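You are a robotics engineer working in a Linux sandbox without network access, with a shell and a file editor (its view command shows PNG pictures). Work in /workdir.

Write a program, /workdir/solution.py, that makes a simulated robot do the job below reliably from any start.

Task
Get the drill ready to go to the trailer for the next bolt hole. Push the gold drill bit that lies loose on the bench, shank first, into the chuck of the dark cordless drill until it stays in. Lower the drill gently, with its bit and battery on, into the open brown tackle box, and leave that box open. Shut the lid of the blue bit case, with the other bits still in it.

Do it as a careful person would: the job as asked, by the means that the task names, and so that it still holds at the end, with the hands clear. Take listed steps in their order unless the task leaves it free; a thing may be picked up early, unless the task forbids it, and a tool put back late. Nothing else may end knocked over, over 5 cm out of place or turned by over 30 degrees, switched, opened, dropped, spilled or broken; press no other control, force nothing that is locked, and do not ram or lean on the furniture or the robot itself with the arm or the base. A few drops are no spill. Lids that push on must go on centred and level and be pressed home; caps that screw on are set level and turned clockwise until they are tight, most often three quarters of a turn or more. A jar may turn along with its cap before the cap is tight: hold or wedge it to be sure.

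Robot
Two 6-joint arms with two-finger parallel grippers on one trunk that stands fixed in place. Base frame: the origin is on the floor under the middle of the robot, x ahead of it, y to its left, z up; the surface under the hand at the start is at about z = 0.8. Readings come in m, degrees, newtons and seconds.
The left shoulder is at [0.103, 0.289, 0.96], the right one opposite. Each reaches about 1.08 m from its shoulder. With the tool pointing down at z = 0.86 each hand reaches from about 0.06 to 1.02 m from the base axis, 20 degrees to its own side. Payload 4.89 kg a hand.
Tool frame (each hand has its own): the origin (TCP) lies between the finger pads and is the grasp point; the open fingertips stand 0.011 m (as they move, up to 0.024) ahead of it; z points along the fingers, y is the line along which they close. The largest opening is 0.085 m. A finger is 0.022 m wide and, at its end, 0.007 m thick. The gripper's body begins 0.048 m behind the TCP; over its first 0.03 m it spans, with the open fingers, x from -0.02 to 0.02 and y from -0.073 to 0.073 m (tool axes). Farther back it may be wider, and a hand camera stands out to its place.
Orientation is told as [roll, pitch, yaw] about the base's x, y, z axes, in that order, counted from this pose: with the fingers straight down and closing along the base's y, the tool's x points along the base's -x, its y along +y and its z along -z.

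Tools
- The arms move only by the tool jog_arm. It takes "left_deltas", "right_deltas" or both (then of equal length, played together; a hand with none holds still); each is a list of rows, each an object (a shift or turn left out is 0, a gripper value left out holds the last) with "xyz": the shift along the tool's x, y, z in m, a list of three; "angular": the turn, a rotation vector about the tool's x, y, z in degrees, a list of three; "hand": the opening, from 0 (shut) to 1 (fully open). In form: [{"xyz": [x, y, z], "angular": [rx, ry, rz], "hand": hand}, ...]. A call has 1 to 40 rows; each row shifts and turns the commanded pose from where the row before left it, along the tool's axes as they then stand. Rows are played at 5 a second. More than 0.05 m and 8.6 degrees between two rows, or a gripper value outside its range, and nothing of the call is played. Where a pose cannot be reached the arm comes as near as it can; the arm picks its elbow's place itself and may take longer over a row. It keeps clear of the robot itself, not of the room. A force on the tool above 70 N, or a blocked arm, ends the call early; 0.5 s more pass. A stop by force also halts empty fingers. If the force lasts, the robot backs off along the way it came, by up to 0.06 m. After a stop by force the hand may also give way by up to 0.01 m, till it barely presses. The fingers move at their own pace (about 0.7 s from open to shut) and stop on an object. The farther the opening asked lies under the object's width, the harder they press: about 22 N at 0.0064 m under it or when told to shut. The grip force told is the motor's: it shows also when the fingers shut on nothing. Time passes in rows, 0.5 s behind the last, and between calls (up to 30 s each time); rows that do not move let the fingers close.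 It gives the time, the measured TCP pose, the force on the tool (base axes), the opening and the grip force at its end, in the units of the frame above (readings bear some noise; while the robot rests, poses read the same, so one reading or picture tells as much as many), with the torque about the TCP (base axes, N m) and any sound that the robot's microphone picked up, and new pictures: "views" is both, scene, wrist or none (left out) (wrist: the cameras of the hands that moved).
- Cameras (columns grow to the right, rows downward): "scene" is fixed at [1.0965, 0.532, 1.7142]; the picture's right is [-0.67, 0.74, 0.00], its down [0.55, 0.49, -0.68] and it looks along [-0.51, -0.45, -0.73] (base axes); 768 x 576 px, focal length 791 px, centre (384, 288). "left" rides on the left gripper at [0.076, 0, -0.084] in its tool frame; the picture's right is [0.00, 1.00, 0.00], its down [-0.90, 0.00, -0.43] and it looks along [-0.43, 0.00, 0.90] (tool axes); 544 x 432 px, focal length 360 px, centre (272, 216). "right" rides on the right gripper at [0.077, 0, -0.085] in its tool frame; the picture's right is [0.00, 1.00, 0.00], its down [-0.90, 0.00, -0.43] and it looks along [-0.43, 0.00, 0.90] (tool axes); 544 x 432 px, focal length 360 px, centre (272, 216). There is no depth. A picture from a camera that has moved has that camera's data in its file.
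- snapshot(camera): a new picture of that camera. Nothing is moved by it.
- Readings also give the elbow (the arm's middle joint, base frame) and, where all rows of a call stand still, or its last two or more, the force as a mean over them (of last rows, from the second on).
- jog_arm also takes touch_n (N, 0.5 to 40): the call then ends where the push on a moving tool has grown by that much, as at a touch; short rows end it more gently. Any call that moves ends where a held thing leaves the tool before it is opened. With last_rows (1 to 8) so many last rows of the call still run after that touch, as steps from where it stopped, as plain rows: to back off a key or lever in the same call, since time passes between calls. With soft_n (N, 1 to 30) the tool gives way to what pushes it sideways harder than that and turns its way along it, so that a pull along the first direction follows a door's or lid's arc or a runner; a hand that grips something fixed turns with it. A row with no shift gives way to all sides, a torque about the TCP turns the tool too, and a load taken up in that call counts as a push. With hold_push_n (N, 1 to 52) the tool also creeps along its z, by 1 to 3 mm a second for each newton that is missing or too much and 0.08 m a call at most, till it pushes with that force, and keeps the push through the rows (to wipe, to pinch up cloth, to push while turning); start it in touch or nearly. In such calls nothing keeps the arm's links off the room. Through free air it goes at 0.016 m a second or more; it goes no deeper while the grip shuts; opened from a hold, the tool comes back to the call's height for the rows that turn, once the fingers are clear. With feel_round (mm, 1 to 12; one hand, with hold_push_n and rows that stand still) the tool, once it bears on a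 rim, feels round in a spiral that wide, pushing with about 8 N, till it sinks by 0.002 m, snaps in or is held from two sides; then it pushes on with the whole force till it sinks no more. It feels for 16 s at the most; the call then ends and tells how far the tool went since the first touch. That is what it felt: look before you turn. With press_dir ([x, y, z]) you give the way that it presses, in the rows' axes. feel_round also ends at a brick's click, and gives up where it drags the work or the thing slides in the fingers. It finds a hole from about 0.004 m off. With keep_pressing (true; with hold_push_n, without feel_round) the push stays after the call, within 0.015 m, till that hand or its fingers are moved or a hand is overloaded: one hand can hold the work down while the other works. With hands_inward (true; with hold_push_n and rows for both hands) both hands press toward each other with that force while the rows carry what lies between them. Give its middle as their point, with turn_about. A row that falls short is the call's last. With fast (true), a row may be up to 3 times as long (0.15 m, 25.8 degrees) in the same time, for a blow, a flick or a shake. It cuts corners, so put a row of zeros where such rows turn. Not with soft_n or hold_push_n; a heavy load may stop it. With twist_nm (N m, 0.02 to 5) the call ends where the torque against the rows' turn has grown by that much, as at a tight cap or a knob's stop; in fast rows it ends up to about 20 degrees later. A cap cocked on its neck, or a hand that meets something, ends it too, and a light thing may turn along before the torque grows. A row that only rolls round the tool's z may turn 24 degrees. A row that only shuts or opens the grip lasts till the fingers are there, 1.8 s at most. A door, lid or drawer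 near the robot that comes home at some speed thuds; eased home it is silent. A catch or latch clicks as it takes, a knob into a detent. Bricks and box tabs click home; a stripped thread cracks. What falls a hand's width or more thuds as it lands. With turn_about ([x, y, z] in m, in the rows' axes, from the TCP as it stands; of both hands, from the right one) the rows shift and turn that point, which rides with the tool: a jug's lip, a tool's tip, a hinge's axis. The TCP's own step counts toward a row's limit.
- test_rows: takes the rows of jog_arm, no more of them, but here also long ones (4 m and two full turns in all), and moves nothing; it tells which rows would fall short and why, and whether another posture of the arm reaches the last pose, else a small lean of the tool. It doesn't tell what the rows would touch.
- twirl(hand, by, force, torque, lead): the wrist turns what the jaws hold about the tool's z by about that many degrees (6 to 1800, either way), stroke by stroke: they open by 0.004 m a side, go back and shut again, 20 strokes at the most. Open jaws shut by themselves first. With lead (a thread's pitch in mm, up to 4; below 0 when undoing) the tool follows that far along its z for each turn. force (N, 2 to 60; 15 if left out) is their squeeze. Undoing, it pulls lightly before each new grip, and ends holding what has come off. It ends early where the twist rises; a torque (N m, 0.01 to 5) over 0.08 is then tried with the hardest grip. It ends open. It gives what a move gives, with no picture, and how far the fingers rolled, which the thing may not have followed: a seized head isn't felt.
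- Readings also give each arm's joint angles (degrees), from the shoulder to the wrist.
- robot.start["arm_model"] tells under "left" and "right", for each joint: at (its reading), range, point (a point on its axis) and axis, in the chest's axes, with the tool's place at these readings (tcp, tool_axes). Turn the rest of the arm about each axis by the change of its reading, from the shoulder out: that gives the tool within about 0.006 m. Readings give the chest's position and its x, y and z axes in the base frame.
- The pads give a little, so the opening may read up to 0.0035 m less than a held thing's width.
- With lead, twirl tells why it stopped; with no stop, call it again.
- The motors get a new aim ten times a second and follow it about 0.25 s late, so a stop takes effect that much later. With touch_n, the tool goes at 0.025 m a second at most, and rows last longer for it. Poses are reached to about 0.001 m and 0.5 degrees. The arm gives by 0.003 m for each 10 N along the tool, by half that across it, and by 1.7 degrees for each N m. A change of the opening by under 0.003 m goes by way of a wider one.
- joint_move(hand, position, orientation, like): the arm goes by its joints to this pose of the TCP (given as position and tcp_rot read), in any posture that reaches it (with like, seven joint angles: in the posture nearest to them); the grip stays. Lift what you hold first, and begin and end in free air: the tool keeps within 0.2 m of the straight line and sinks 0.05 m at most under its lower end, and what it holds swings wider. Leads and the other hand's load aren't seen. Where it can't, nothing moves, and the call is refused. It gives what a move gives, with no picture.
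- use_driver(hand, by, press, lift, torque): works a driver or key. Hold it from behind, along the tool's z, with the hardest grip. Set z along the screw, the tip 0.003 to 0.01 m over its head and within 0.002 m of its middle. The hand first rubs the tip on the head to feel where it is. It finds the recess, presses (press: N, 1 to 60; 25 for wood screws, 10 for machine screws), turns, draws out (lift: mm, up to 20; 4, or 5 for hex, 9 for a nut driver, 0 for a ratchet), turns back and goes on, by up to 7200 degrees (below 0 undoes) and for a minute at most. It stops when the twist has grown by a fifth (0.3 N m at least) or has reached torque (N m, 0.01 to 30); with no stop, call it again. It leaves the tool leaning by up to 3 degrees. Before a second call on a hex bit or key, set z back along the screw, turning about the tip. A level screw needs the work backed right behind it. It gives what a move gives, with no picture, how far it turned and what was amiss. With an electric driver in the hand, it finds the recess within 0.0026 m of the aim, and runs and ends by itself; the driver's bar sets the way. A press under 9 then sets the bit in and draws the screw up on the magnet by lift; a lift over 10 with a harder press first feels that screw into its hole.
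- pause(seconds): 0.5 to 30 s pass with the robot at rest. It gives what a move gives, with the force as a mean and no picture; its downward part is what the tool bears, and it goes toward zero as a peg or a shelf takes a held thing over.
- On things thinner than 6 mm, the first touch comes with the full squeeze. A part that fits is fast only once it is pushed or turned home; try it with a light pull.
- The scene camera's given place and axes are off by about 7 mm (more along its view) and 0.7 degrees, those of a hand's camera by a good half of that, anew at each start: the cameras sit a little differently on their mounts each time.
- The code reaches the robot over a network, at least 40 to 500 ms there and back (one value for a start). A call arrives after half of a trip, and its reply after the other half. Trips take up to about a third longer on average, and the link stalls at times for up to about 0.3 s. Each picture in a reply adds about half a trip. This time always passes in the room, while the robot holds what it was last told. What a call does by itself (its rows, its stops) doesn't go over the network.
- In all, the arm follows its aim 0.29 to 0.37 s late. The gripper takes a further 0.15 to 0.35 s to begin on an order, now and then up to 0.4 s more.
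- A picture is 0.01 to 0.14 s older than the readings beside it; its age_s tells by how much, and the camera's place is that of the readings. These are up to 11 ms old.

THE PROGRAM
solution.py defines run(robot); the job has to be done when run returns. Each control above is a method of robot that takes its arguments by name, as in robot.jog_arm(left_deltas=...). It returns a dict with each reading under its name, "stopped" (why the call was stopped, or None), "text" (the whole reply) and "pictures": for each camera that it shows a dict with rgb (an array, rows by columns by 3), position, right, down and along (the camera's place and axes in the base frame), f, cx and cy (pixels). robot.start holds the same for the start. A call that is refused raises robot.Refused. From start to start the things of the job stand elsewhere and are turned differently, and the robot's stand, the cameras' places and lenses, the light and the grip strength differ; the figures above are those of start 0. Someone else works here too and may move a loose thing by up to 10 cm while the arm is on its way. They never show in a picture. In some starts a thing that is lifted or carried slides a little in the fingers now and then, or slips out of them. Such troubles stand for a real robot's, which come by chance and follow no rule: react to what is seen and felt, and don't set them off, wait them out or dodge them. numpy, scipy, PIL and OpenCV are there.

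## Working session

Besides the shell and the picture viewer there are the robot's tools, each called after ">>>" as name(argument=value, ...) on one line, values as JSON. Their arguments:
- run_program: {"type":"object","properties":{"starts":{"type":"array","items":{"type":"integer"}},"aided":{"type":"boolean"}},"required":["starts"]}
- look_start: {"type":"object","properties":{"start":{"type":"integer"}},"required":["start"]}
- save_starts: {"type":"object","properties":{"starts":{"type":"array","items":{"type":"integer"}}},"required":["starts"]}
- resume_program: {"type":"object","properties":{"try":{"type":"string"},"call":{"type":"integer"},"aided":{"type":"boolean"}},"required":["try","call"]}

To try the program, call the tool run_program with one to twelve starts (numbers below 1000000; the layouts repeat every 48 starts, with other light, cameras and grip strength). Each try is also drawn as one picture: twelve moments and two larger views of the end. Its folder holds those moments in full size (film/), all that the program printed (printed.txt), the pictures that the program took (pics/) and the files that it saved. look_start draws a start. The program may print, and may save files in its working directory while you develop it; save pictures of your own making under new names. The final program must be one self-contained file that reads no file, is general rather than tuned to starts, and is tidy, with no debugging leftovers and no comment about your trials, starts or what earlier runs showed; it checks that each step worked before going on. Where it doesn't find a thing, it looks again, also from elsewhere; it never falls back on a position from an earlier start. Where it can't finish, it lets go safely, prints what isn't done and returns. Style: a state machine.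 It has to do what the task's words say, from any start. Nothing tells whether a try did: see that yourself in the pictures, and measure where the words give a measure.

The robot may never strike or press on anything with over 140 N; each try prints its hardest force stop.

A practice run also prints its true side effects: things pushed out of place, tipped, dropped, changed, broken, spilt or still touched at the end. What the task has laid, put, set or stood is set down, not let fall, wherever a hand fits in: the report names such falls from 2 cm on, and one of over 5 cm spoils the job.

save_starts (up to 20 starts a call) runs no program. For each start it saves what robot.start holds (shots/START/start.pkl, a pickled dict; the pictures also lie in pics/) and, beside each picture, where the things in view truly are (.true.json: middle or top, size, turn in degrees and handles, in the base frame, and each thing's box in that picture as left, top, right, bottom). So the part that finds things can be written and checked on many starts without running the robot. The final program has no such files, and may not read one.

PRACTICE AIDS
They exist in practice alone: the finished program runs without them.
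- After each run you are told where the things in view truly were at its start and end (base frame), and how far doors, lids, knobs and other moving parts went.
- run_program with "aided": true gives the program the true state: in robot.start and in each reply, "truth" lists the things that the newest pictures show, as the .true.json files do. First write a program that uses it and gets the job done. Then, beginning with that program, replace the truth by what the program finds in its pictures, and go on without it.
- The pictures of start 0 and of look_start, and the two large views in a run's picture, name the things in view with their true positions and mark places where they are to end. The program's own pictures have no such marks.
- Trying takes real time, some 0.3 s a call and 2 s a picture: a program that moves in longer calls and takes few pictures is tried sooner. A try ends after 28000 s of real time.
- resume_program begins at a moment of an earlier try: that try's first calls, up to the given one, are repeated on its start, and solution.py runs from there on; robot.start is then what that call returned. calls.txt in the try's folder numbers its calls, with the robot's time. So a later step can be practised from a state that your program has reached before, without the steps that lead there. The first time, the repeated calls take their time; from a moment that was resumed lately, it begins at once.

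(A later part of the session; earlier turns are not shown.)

View /workdir/tmp/last_078.png

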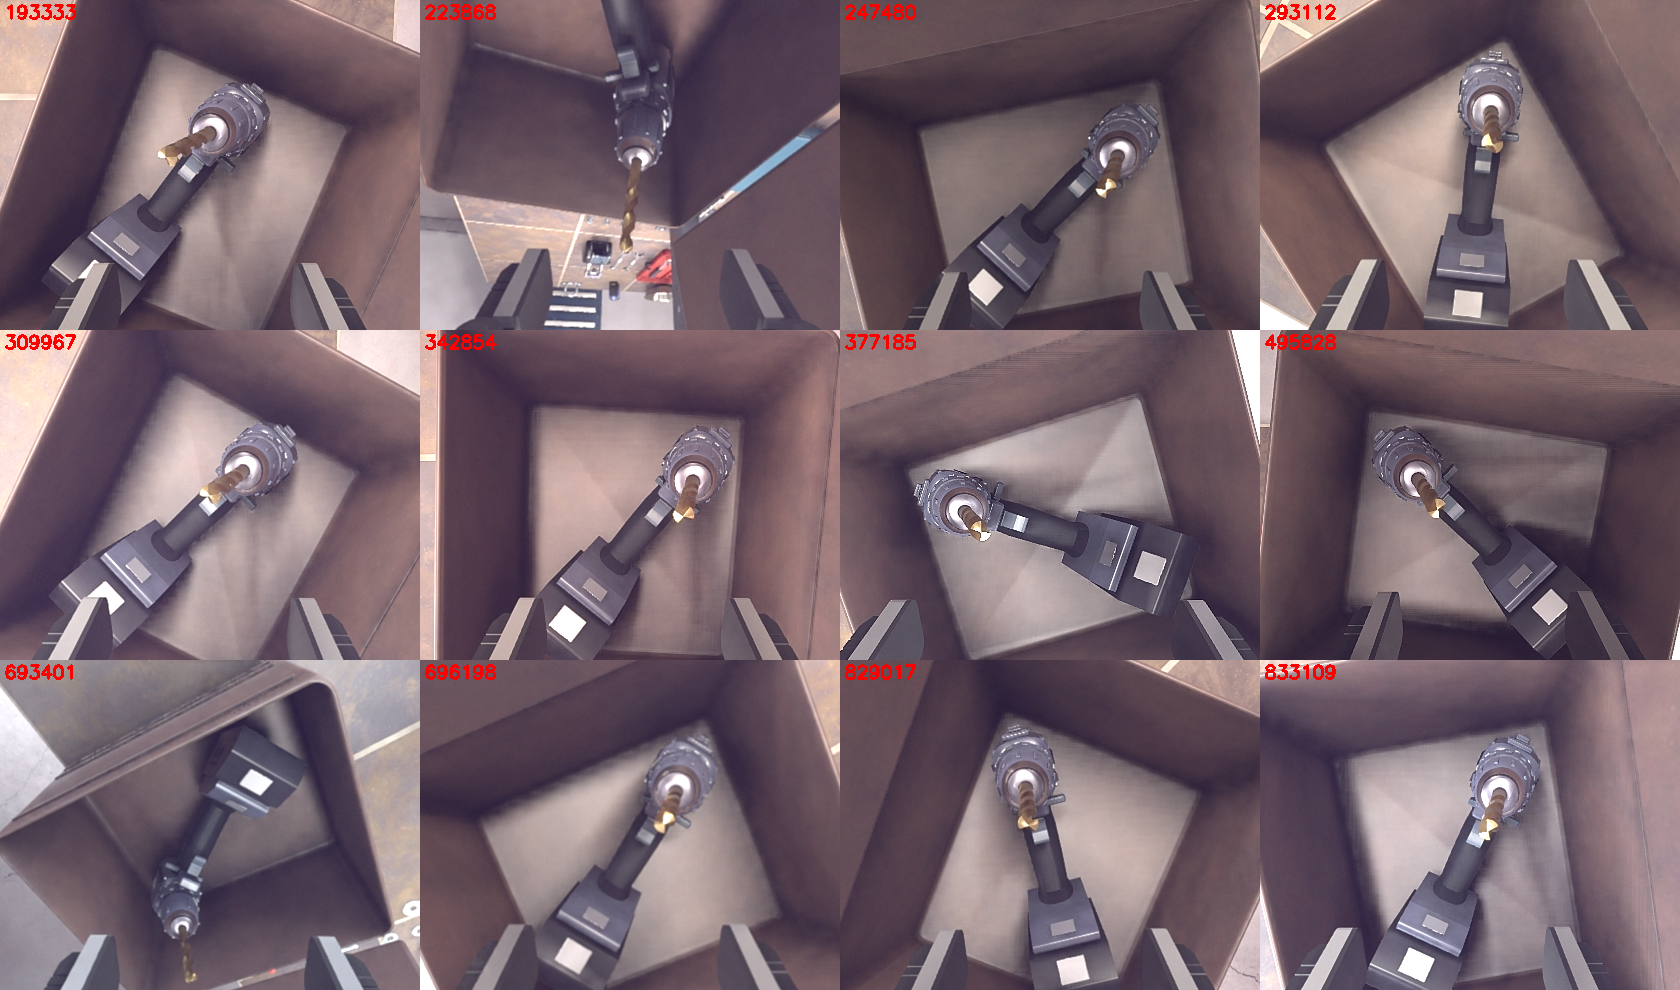

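View /workdir/tmp/ends_078.png

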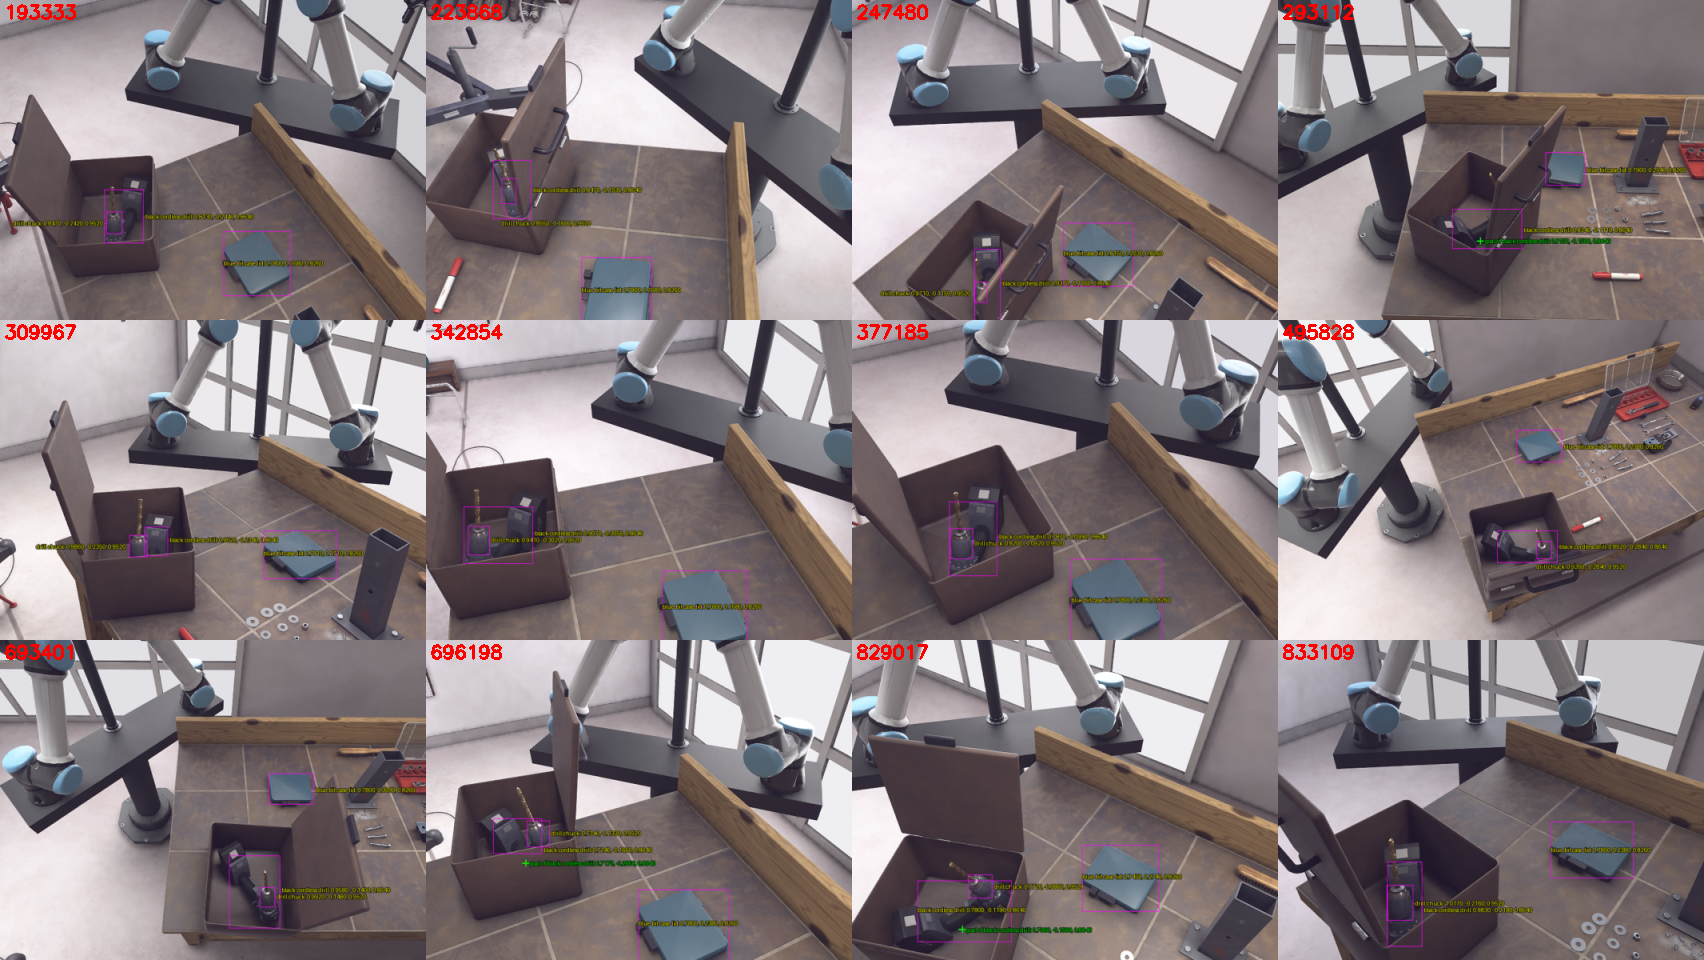

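View /workdir/runs/078_start693401/film.png

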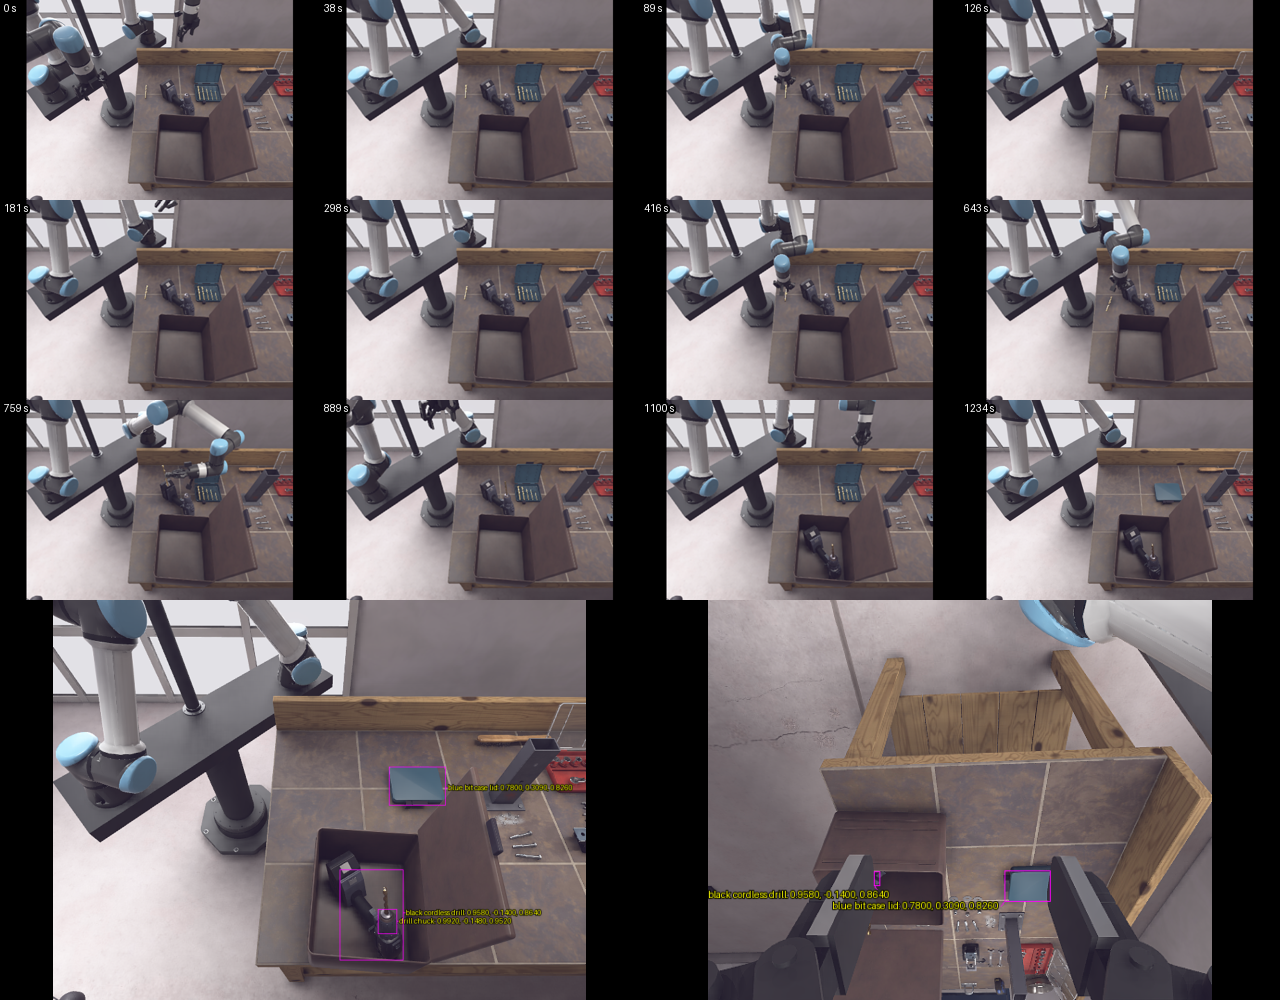

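```bash
cd /workdir && cat src/j_job.py
```

```text
# ======================================================================================
# The job as a state machine: each state is a method that returns the next one.
# ======================================================================================

MOST_SETBACKS, MOST_STEPS = 14, 120
SHUT_ANGLE = 4.0
GIVE = 0.0002  # about how far the arm yields to a newton
PROBES = [apply(turn(EZ, angle), radius * EX) for radius, step in ((0, 360), (0.003, 60), (0.0056, 30))
          for angle in range(0, 360, step)]
LEANING_TIP = np.array([0, -0.004, BIT_LENGTH - CHUCK_DEPTH + 0.001])  # of a bit that is loose in the chuck
BACKWARDS = pose(np.outer(np.arange(6) * -0.01, EZ))
DEEPER = pose(0.005 * EZ)  # a bit that stands free is taken farther from the fingertips than one that lies


class Job(Lookout):
    """`fast`, `stowed` and `shut` tell which of the three steps are done; `way_out` holds, for a hand
    in a tight place, the track by which it leaves."""

    def __init__(self, robot):
        super().__init__(robot)
        self.setbacks, self.way_out = 0, {hand: [] for hand in HANDS}
        self.take = self.leave = self.bit_plan = None
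        self.fumbled = self.snapped = self.fast = self.stowed = self.shut = False

    def run(self):
        state = self.get_ready
        for _ in range(MOST_STEPS):
            try:
                state = state()
            except Exception as trouble:
                print(f"Setback: {trouble}")
                self.setbacks += 1
                state = self.recover
            if state is None or self.setbacks > MOST_SETBACKS + 4:
                break
        self.finish()

    # ---- Getting the picture and deciding ----

    def get_ready(self):
        """Lifts both hands above all that may stand on the bench and opens them."""
        for hand in HANDS:
            self.lead(hand, [pose((SAFE_HEIGHT - self.tool(hand)[2, 3]) * EZ) @ self.tool(hand)], 1.0)
            self.grip(hand, FULL_OPENING)
        return self.survey

    def survey(self):
        """Finds all things anew, and with them how much of the job is done."""
        hands, self.stowed = self.free_hands(), False
        if self.scene is None:
            views = self.explore(LOOKOUTS[0] + LOOKOUTS[1 + self.setbacks % 2] * (self.setbacks > 0))
        else:
            views = self.look_round(hands, LOOKOUTS[0])
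        missing = set(self.locate_all(hands, views)) - {"bit"}
        if self.load is not None:
            return self.decide
        if missing:
            self.scene, self.setbacks = None, self.setbacks + 2
            raise Setback("not found: " + ", ".join(missing))
        self.scene = replace(self.scene, fitted=self.scene.bit is None and self.sees_bit_in_chuck(views))
        if self.fast and not self.scene.fitted:
            self.fast = False
            raise Setback("the bit is not seen in the chuck")
        self.stowed = self.fast and self.boxed("drill")
        return self.decide

    def decide(self):
        """Chooses the next step. What is still in a hand after a setback is first set down.
        Where no step is found, the arms may pass things a little more closely the next time."""
        giving_up = self.setbacks >= MOST_SETBACKS
        if self.holds("bit"):
            return self.lay_bit_down
        if self.holds("drill"):
            self.leave = self.scene.best_leaving(self.take, self.fumbled or giving_up)
            return self.carry_drill
        self.park(*HANDS)
        if giving_up or (self.stowed and self.shut):
            return None
        if self.stowed:
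            return self.shut_case
        if self.scene.fitted and not self.fast and self.scene.drill.rest == ON_BACK:
            return self.retake_bit
        self.setbacks += 4 * (self.scene.bit is None and not self.scene.fitted)
        move = self.scene.best_move()
        if move is not None:
            self.take, self.leave = move
            return self.take_drill
        self.bit_plan = self.scene.best_bit_grasp()[1] if self.scene.drill.rest == ON_BACK else None
        if self.bit_plan is None:
            self.scene = replace(self.scene, margin=max(self.scene.margin - 0.002, LEAST_ARM_MARGIN))
            raise Setback("no way to go on was found")
        return self.pick_bit

    def recover(self):
        """Sees whether the load is still held and backs out of where the trouble was. Later plans avoid
        that place, until trouble with both hands parked shows that no other plan is left."""
        if self.load is not None:
            self.force(self.load.hand)
            if self.opening(self.load.hand) < (0.02 if self.holds("drill") else 0.004):
                self.load = None
        if self.scene is not None:
            away = [(hand, self.tool(hand)) for hand in HANDS if gap(self.tool(hand), PARKED[hand])[0] > 0.05]
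            self.scene = replace(self.scene, mishaps=(*self.scene.mishaps, *away) if away else ())
        for hand in HANDS:
            try:
                self.back_out(hand, touch_n=14)
            finally:
                self.way_out[hand] = []
        return self.get_ready if self.scene is None else self.survey

    def enter(self, hand, track):
        """Goes down a track that leads away from a tight place, and keeps it as the way out."""
        self.way_out[hand] = track
        self.glide(hand, track[::-1])

    def back_out(self, hand, touch_n=8):
        """Leaves a tight place by the way that was kept for it."""
        if len(self.way_out[hand]):
            self.glide(hand, self.rest_of(hand, self.way_out[hand]), touch_n + DRILL_WEIGHT * self.holds("drill"))
        self.way_out[hand] = []

    # ---- The bit ----

    def pick_bit(self):
        """Pinches the lying bit, after two close looks on the way down to it."""
        hand, track = self.bit_plan
        planned = self.scene.bit
        self.grip(hand, BIT_OPENING)
        self.go(hand, track[-1])
        view = self.look(hand)
        self.check_scene(other_hand(hand), [view])
        for lowest in (1, 0):
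            bit = refined(self.scene.bit, [view], self.hulls_but("bit"), reaches=(14, 8, 4, 3))
            self.note(shank_first(bit, [view], self.hulls_but("bit")))
            if bit.support < LEAST_SUPPORT or shift_between(self.scene.bit, planned) > 0.015:
                raise Setback("the bit does not lie as it was taken to")
            way = self.scene.bit.frame @ inverse(planned.frame) @ track
            self.way_out[hand] = way
            self.glide(hand, way[:0:-1] if lowest else way[1::-1])
            self.settle(hand, way[lowest])
            view = self.look(hand) if lowest else None
        self.pinch_bit(hand, inverse(self.tool(hand)) @ self.scene.bit.frame)
        self.back_out(hand)
        return self.present_bit

    def pinch_bit(self, hand, held):
        """Shuts the fingers on the bit, which they centre between them."""
        self.grip(hand, 0)
        if not 0.005 < self.opening(hand) < 0.013:
            self.grip(hand, BIT_OPENING)
            raise Setback("the fingers missed the bit")
        self.load = Load(hand, "bit", pose(-held[1, 3] * EY) @ held)

    def lay_bit_down(self):
        """Puts the bit back on the bench, from where it can be taken with a known hold."""
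        hand = self.load.hand
        self.park(other_hand(hand))
        track = self.scene.best_bit_place(hand, self.load.pose)
        if track is None:
            raise Setback("there is no place for the bit")
        self.go(hand, track[-1])
        self.enter(hand, track[1:])
        self.follow(hand, [pose(-0.002 * EZ) @ track[0]], step=0.002, touch_n=3)
        self.grip(hand, 0.013, BIT_OPENING)
        self.load = None
        self.back_out(hand)
        return self.survey

    def present_bit(self):
        """Brings the bit's shank in front of the chuck."""
        hand, axis = self.load.hand, self.scene.drill.frame[:3, 2]
        self.park(other_hand(hand))
        cost, tool = self.scene.best_insertion(hand, self.load.pose, self.tool(hand))
        if not np.isfinite(cost):
            raise Setback("the chuck is out of reach")
        self.go(hand, pose(STAND_OFF * axis) @ tool)
        self.check_scene(other_hand(hand), [self.look(hand)])
        return self.insert_bit

    def find_chuck(self, idle):
        """The chuck's pose, from slanting views of its hole that lie far apart."""
        drill, views = self.scene.drill.frame, []

        def cost_of(rays):
            level = [unit(np.cross(ray, drill[:3, 2])) for ray in (rays, *[view.frame[:3, 2] for view in views])]
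            off_slant = np.maximum(np.abs(rays @ drill[:3, 2] + 0.76) - 0.12, 0)
            return 25 * off_slant + sum(5 * np.abs(level[0] @ earlier) for earlier in level[1:])

        for count in range(4):
            views += self.look_at(idle, drill[:3, 3], cost_of)
            chuck = centred_on_hole(drill, views)
            if count and chuck is not None:
                return chuck
        raise Setback("the chuck's hole is not seen")

    def insert_bit(self):
        """Lowers the shank into the chuck; where it lands on the rim, it lifts it and tries a little beside."""
        hand = self.load.hand
        chuck = self.find_chuck(other_hand(hand))
        self.park(other_hand(hand))
        axis, clear, rim = chuck[:3, 2], 0.018, 0.0
        mouth = aimed(chuck[:3, 3], axis, self.load_frame()[:3, 0]) @ inverse(self.load.pose)
        self.enter(hand, raised(mouth, [clear, STAND_OFF], axis))
        for aside in PROBES:
            aim = pose(chuck[:3, :3] @ aside) @ mouth
            self.settle(hand, pose(clear * axis) @ aim)
            self.way_out[hand] = raised(aim, np.arange(-0.03, STAND_OFF, 0.01), axis)
            if not self.follow(hand, [pose(-(CHUCK_DEPTH + 0.008) * axis) @ aim], step=0.002, touch_n=3):
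                raise Setback("the bit went past the chuck")
            self.push_in(hand, axis, 4.5, steps=25)
            height = (self.tool(hand) - aim)[:3, 3] @ axis
            if rim - height > CHUCK_DEPTH / 2:
                return self.press_bit
            rim = max(rim, height)
            clear = rim + 0.006
            self.follow(hand, [pose((clear - height) * axis) @ self.tool(hand)], step=0.003)
        raise Setback("the bit missed the chuck's mouth")

    def push_in(self, hand, axis, newtons, steps):
        """Inches against an axis, giving way to side forces, up to a force or a snap; tells whether it snapped."""
        side = np.zeros(3)
        for _ in range(steps):
            force = self.inch(hand, -0.0012 * axis + GIVE * side)
            side = force - (force @ axis) * axis
            if "snap" in self.reading["text"] or force @ axis > newtons:
                break
        return "snap" in self.reading["text"]

    def retake_bit(self):
        """Takes hold of a bit that stands in the chuck but has not been tried there."""
        held = inverse(bit_grasps(BIT_RESTS[0])[0][0] @ DEEPER) @ BIT_RESTS[0]
        loose = replace(self.scene, fitted=False)
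        options = {hand: loose.best_insertion(hand, held, self.tool(hand)) for hand in HANDS}
        hand = min(HANDS, key=lambda hand: options[hand][0])
        track = pose(-CHUCK_DEPTH * loose.drill.frame[:3, 2]) @ options[hand][1] @ BACKWARDS
        self.grip(hand, BIT_OPENING)
        self.go(hand, track[-1])
        self.enter(hand, track)
        self.pinch_bit(hand, held)
        self.scene, self.snapped = loose, False
        return self.try_bit

    def press_bit(self):
        """Pushes the bit home, unless it slides through the fingers first."""
        hand, axis = self.load.hand, self.scene.drill.frame[:3, 2]
        self.way_out[hand] = raised(self.tool(hand), np.arange(0, 0.07, 0.01), axis)
        self.snapped = self.push_in(hand, axis, 20, steps=8)
        return self.try_bit if self.snapped else self.press_tip

    def press_tip(self):
        """Lets go of the bit, presses on its tip with the side of the shut fingers and takes hold again."""
        hand, held, drill = self.load.hand, self.load.pose, self.scene.drill.frame
        holding, axis = self.tool(hand), drill[:3, 2]
        on_tip = pose(apply(drill, LEANING_TIP + PAD_HALF_WIDTH * EZ), holding[:3, :3]) @ pose(-0.006 * EZ)
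        self.grip(hand, BIT_OPENING)
        self.load, track = None, line(holding, pose(0.02 * axis) @ on_tip)
        self.way_out[hand] = track
        self.glide(hand, track)
        self.grip(hand, 0)
        if not self.follow(hand, [pose(-0.006 * axis) @ on_tip], step=0.002, touch_n=3):
            raise Setback("the fingers missed the bit's tip")
        self.snapped = self.push_in(hand, axis, 20, steps=12)
        self.follow(hand, track[-1:], step=0.003)
        self.grip(hand, BIT_OPENING)
        self.enter(hand, [holding @ DEEPER, *track])
        self.pinch_bit(hand, inverse(DEEPER) @ held)
        return self.try_bit

    def try_bit(self):
        """Tries the bit with a light pull, a firmer one if no snap was heard, and lets go of it."""
        hand, axis = self.load.hand, self.scene.drill.frame[:3, 2]
        self.way_out[hand] = raised(self.tool(hand), np.arange(0, 0.07, 0.01), axis)
        deepest = self.tool(hand)[:3, 3]
        while self.inch(hand, 0.001 * axis) @ axis > (-1.8 if self.snapped else -3.5):
            if (self.tool(hand)[:3, 3] - deepest) @ axis > 0.006:
                raise Setback("the bit does not stay in the chuck")
        self.inch(hand, -0.001 * axis)
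        self.grip(hand, BIT_OPENING)
        self.load, self.fast, self.scene = None, True, replace(self.scene, bit=None, fitted=True)
        self.way_out[hand] = self.tool(hand) @ BACKWARDS
        self.back_out(hand)
        return self.survey

    # ---- The drill ----

    def take_drill(self):
        """Grips the drill's handle, clear of the trigger, and lifts it."""
        hand, grip = self.take.hand, self.take.grip
        self.grip(hand, grip.opening)
        self.go(hand, self.take.empty[-1])
        views = self.check_scene(other_hand(hand), [self.look(hand)])
        self.note(refined(self.scene.drill, views, self.hulls_but("drill"), reaches=(6, 4, 3), firmness=5))
        self.take = take = least([self.scene.hold(hand, grip, self.scene.drill), (50, self.take)])[1]
        self.go(hand, take.empty[-1])
        self.enter(hand, take.empty)
        self.settle(hand, take.empty[0])
        self.grip(hand, 0)
        if abs(self.opening(hand) - grip.width) > 0.006:
            self.grip(hand, grip.opening)
            raise Setback("the fingers missed the drill's handle")
        self.load, self.way_out[hand], self.fumbled = Load(hand, "drill", inverse(grip.tool)), take.loaded, False
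        self.back_out(hand)
        if self.force(hand)[2] > -0.6 * DRILL_WEIGHT:
            raise Setback("the drill did not come up")
        return self.carry_drill

    def carry_drill(self):
        """Brings the drill over its new place and makes sure that this is still free."""
        hand = self.load.hand
        self.park(other_hand(hand))
        self.go(hand, self.leave.loaded[-1])
        self.check_scene(other_hand(hand))
        self.allow_for_slide(hand, self.leave)
        return self.set_drill_down

    def allow_for_slide(self, hand, leave):
        """Tells by the torque how far the drill may have slid sideways in the fingers, and shifts the way down
        to where the arm and the drill, slid or not, have the most room."""
        tool = self.tool(hand)
        taken = tool @ inverse(leave.grip.tool)
        felt = tool[:3, 3] + np.cross(self.reading[hand + "_torque"], EZ) / DRILL_WEIGHT
        slid = (felt - apply(taken, DRILL_BALANCE)) * (1, 1, 0)
        if np.linalg.norm(slid) > 0.007:
            either = np.vstack([self.scene.drill_spheres(inverse(tool) @ pose(by) @ taken) for by in (0 * slid, slid)])
            space = self.scene.space(hand, leave.grip.width, skip=["drill"], low=True, load=either)
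            shifts = pose(np.outer(np.linspace(0, -1, 7), slid))
            released = self.scene.space(hand, leave.grip.opening, skip=["drill"], low=True, shunned=leave.drill.blocks)
            room = np.minimum(space.room_at(shifts[:, None] @ leave.loaded).min(axis=1),
                              released.room_at(shifts[:, None] @ leave.empty).min(axis=1))
            shift = shifts[room.argmax()]
            self.leave = replace(leave, empty=shift @ leave.empty, loaded=shift @ leave.loaded)

    def set_drill_down(self):
        """Lowers the drill until its weight is off the hand, and only then lets go. It may touch down
        early, as it may have slid in the fingers."""
        hand, leave, self.fumbled = self.load.hand, self.leave, True
        self.enter(hand, leave.loaded[5:])
        self.way_out[hand] = leave.loaded
        self.follow(hand, [*leave.loaded[4::-1], pose(-0.012 * EZ) @ leave.loaded[0]], step=0.002, touch_n=5)
        if not any(self.inch(hand, -0.0012 * EZ)[2] > -1.5 for _ in range(60)):
            raise Setback("nothing took the drill's weight")
        self.grip(hand, *np.linspace(leave.grip.width + 0.002, leave.grip.opening, 5))
        self.load, self.way_out[hand] = None, leave.empty
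        self.note(leave.drill)
        swing = inverse(leave.loaded[0]) @ leave.empty[0]
        self.follow(hand, [pose(0.001 * EZ) @ self.tool(hand) @ swing], step=0.003, touch_n=12)
        self.back_out(hand)
        return self.survey

    # ---- The case ----

    def shut_case(self):
        """Pushes the lid over, then feels and looks that it lies flat on the case."""
        case = self.scene.case
        tracks, own = lid_tracks(case)
        costs = np.array([own + shortage(self.scene.space(hand, 0, skip=["case"], touched=case.blocks[:1])
                                         .room_at(tracks).min(axis=1)) for hand in HANDS])
        if not np.isfinite(costs.min()):
            raise Setback("the case's lid is out of reach")
        h, k = np.unravel_index(costs.argmin(), costs.shape)
        hand, track = HANDS[h], tracks[k]
        self.grip(hand, 0)
        self.go(hand, track[0])
        self.check_scene(other_hand(hand), [self.look(hand)])
        self.enter(hand, track[2::-1])
        self.way_out[hand] = track[::-1]
        self.glide(hand, track[3:-1], touch_n=8)
        self.follow(hand, [pose(-0.006 * EZ) @ track[-1]], step=0.002, touch_n=5)
        height = self.tool(hand)[2, 3] - track[-1][2, 3]
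        self.way_out[hand] = raised(self.tool(hand), [0, 0.04, 0.08])
        self.note(Thing("case", (*case.place[:3], 0.0)))
        self.back_out(hand)
        self.grip(hand, FULL_OPENING)
        following = self.survey()
        self.shut = abs(height) < 0.004 and abs(self.scene.case.place[3]) < SHUT_ANGLE
        if not self.shut:
            raise Setback("the case's lid is not shut")
        return following

    # ---- The end ----

    def finish(self):
        """Sets down, right where it is, what could not be put anywhere else, and tells how far the job got."""
        if self.load is not None:
            hand, start = self.load.hand, self.tool(self.load.hand)
            if self.follow(hand, [pose((BENCH_Z - start[2, 3]) * EZ) @ start], step=0.005, touch_n=8):
                self.grip(hand, FULL_OPENING if self.holds("drill") else BIT_OPENING)
                self.follow(hand, [self.tool(hand) @ pose(-0.08 * EZ)], step=0.005, touch_n=8)
        done = {"put the bit into the chuck": self.fast, "lower the drill into the box": self.stowed,
                "shut the bit case": self.shut}
        undone = [step for step, is_done in done.items() if not is_done]
        print("Not done: " + "; ".join(undone) + "." if undone else "The job is done.")


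def run(robot):
    Job(robot).run()
```

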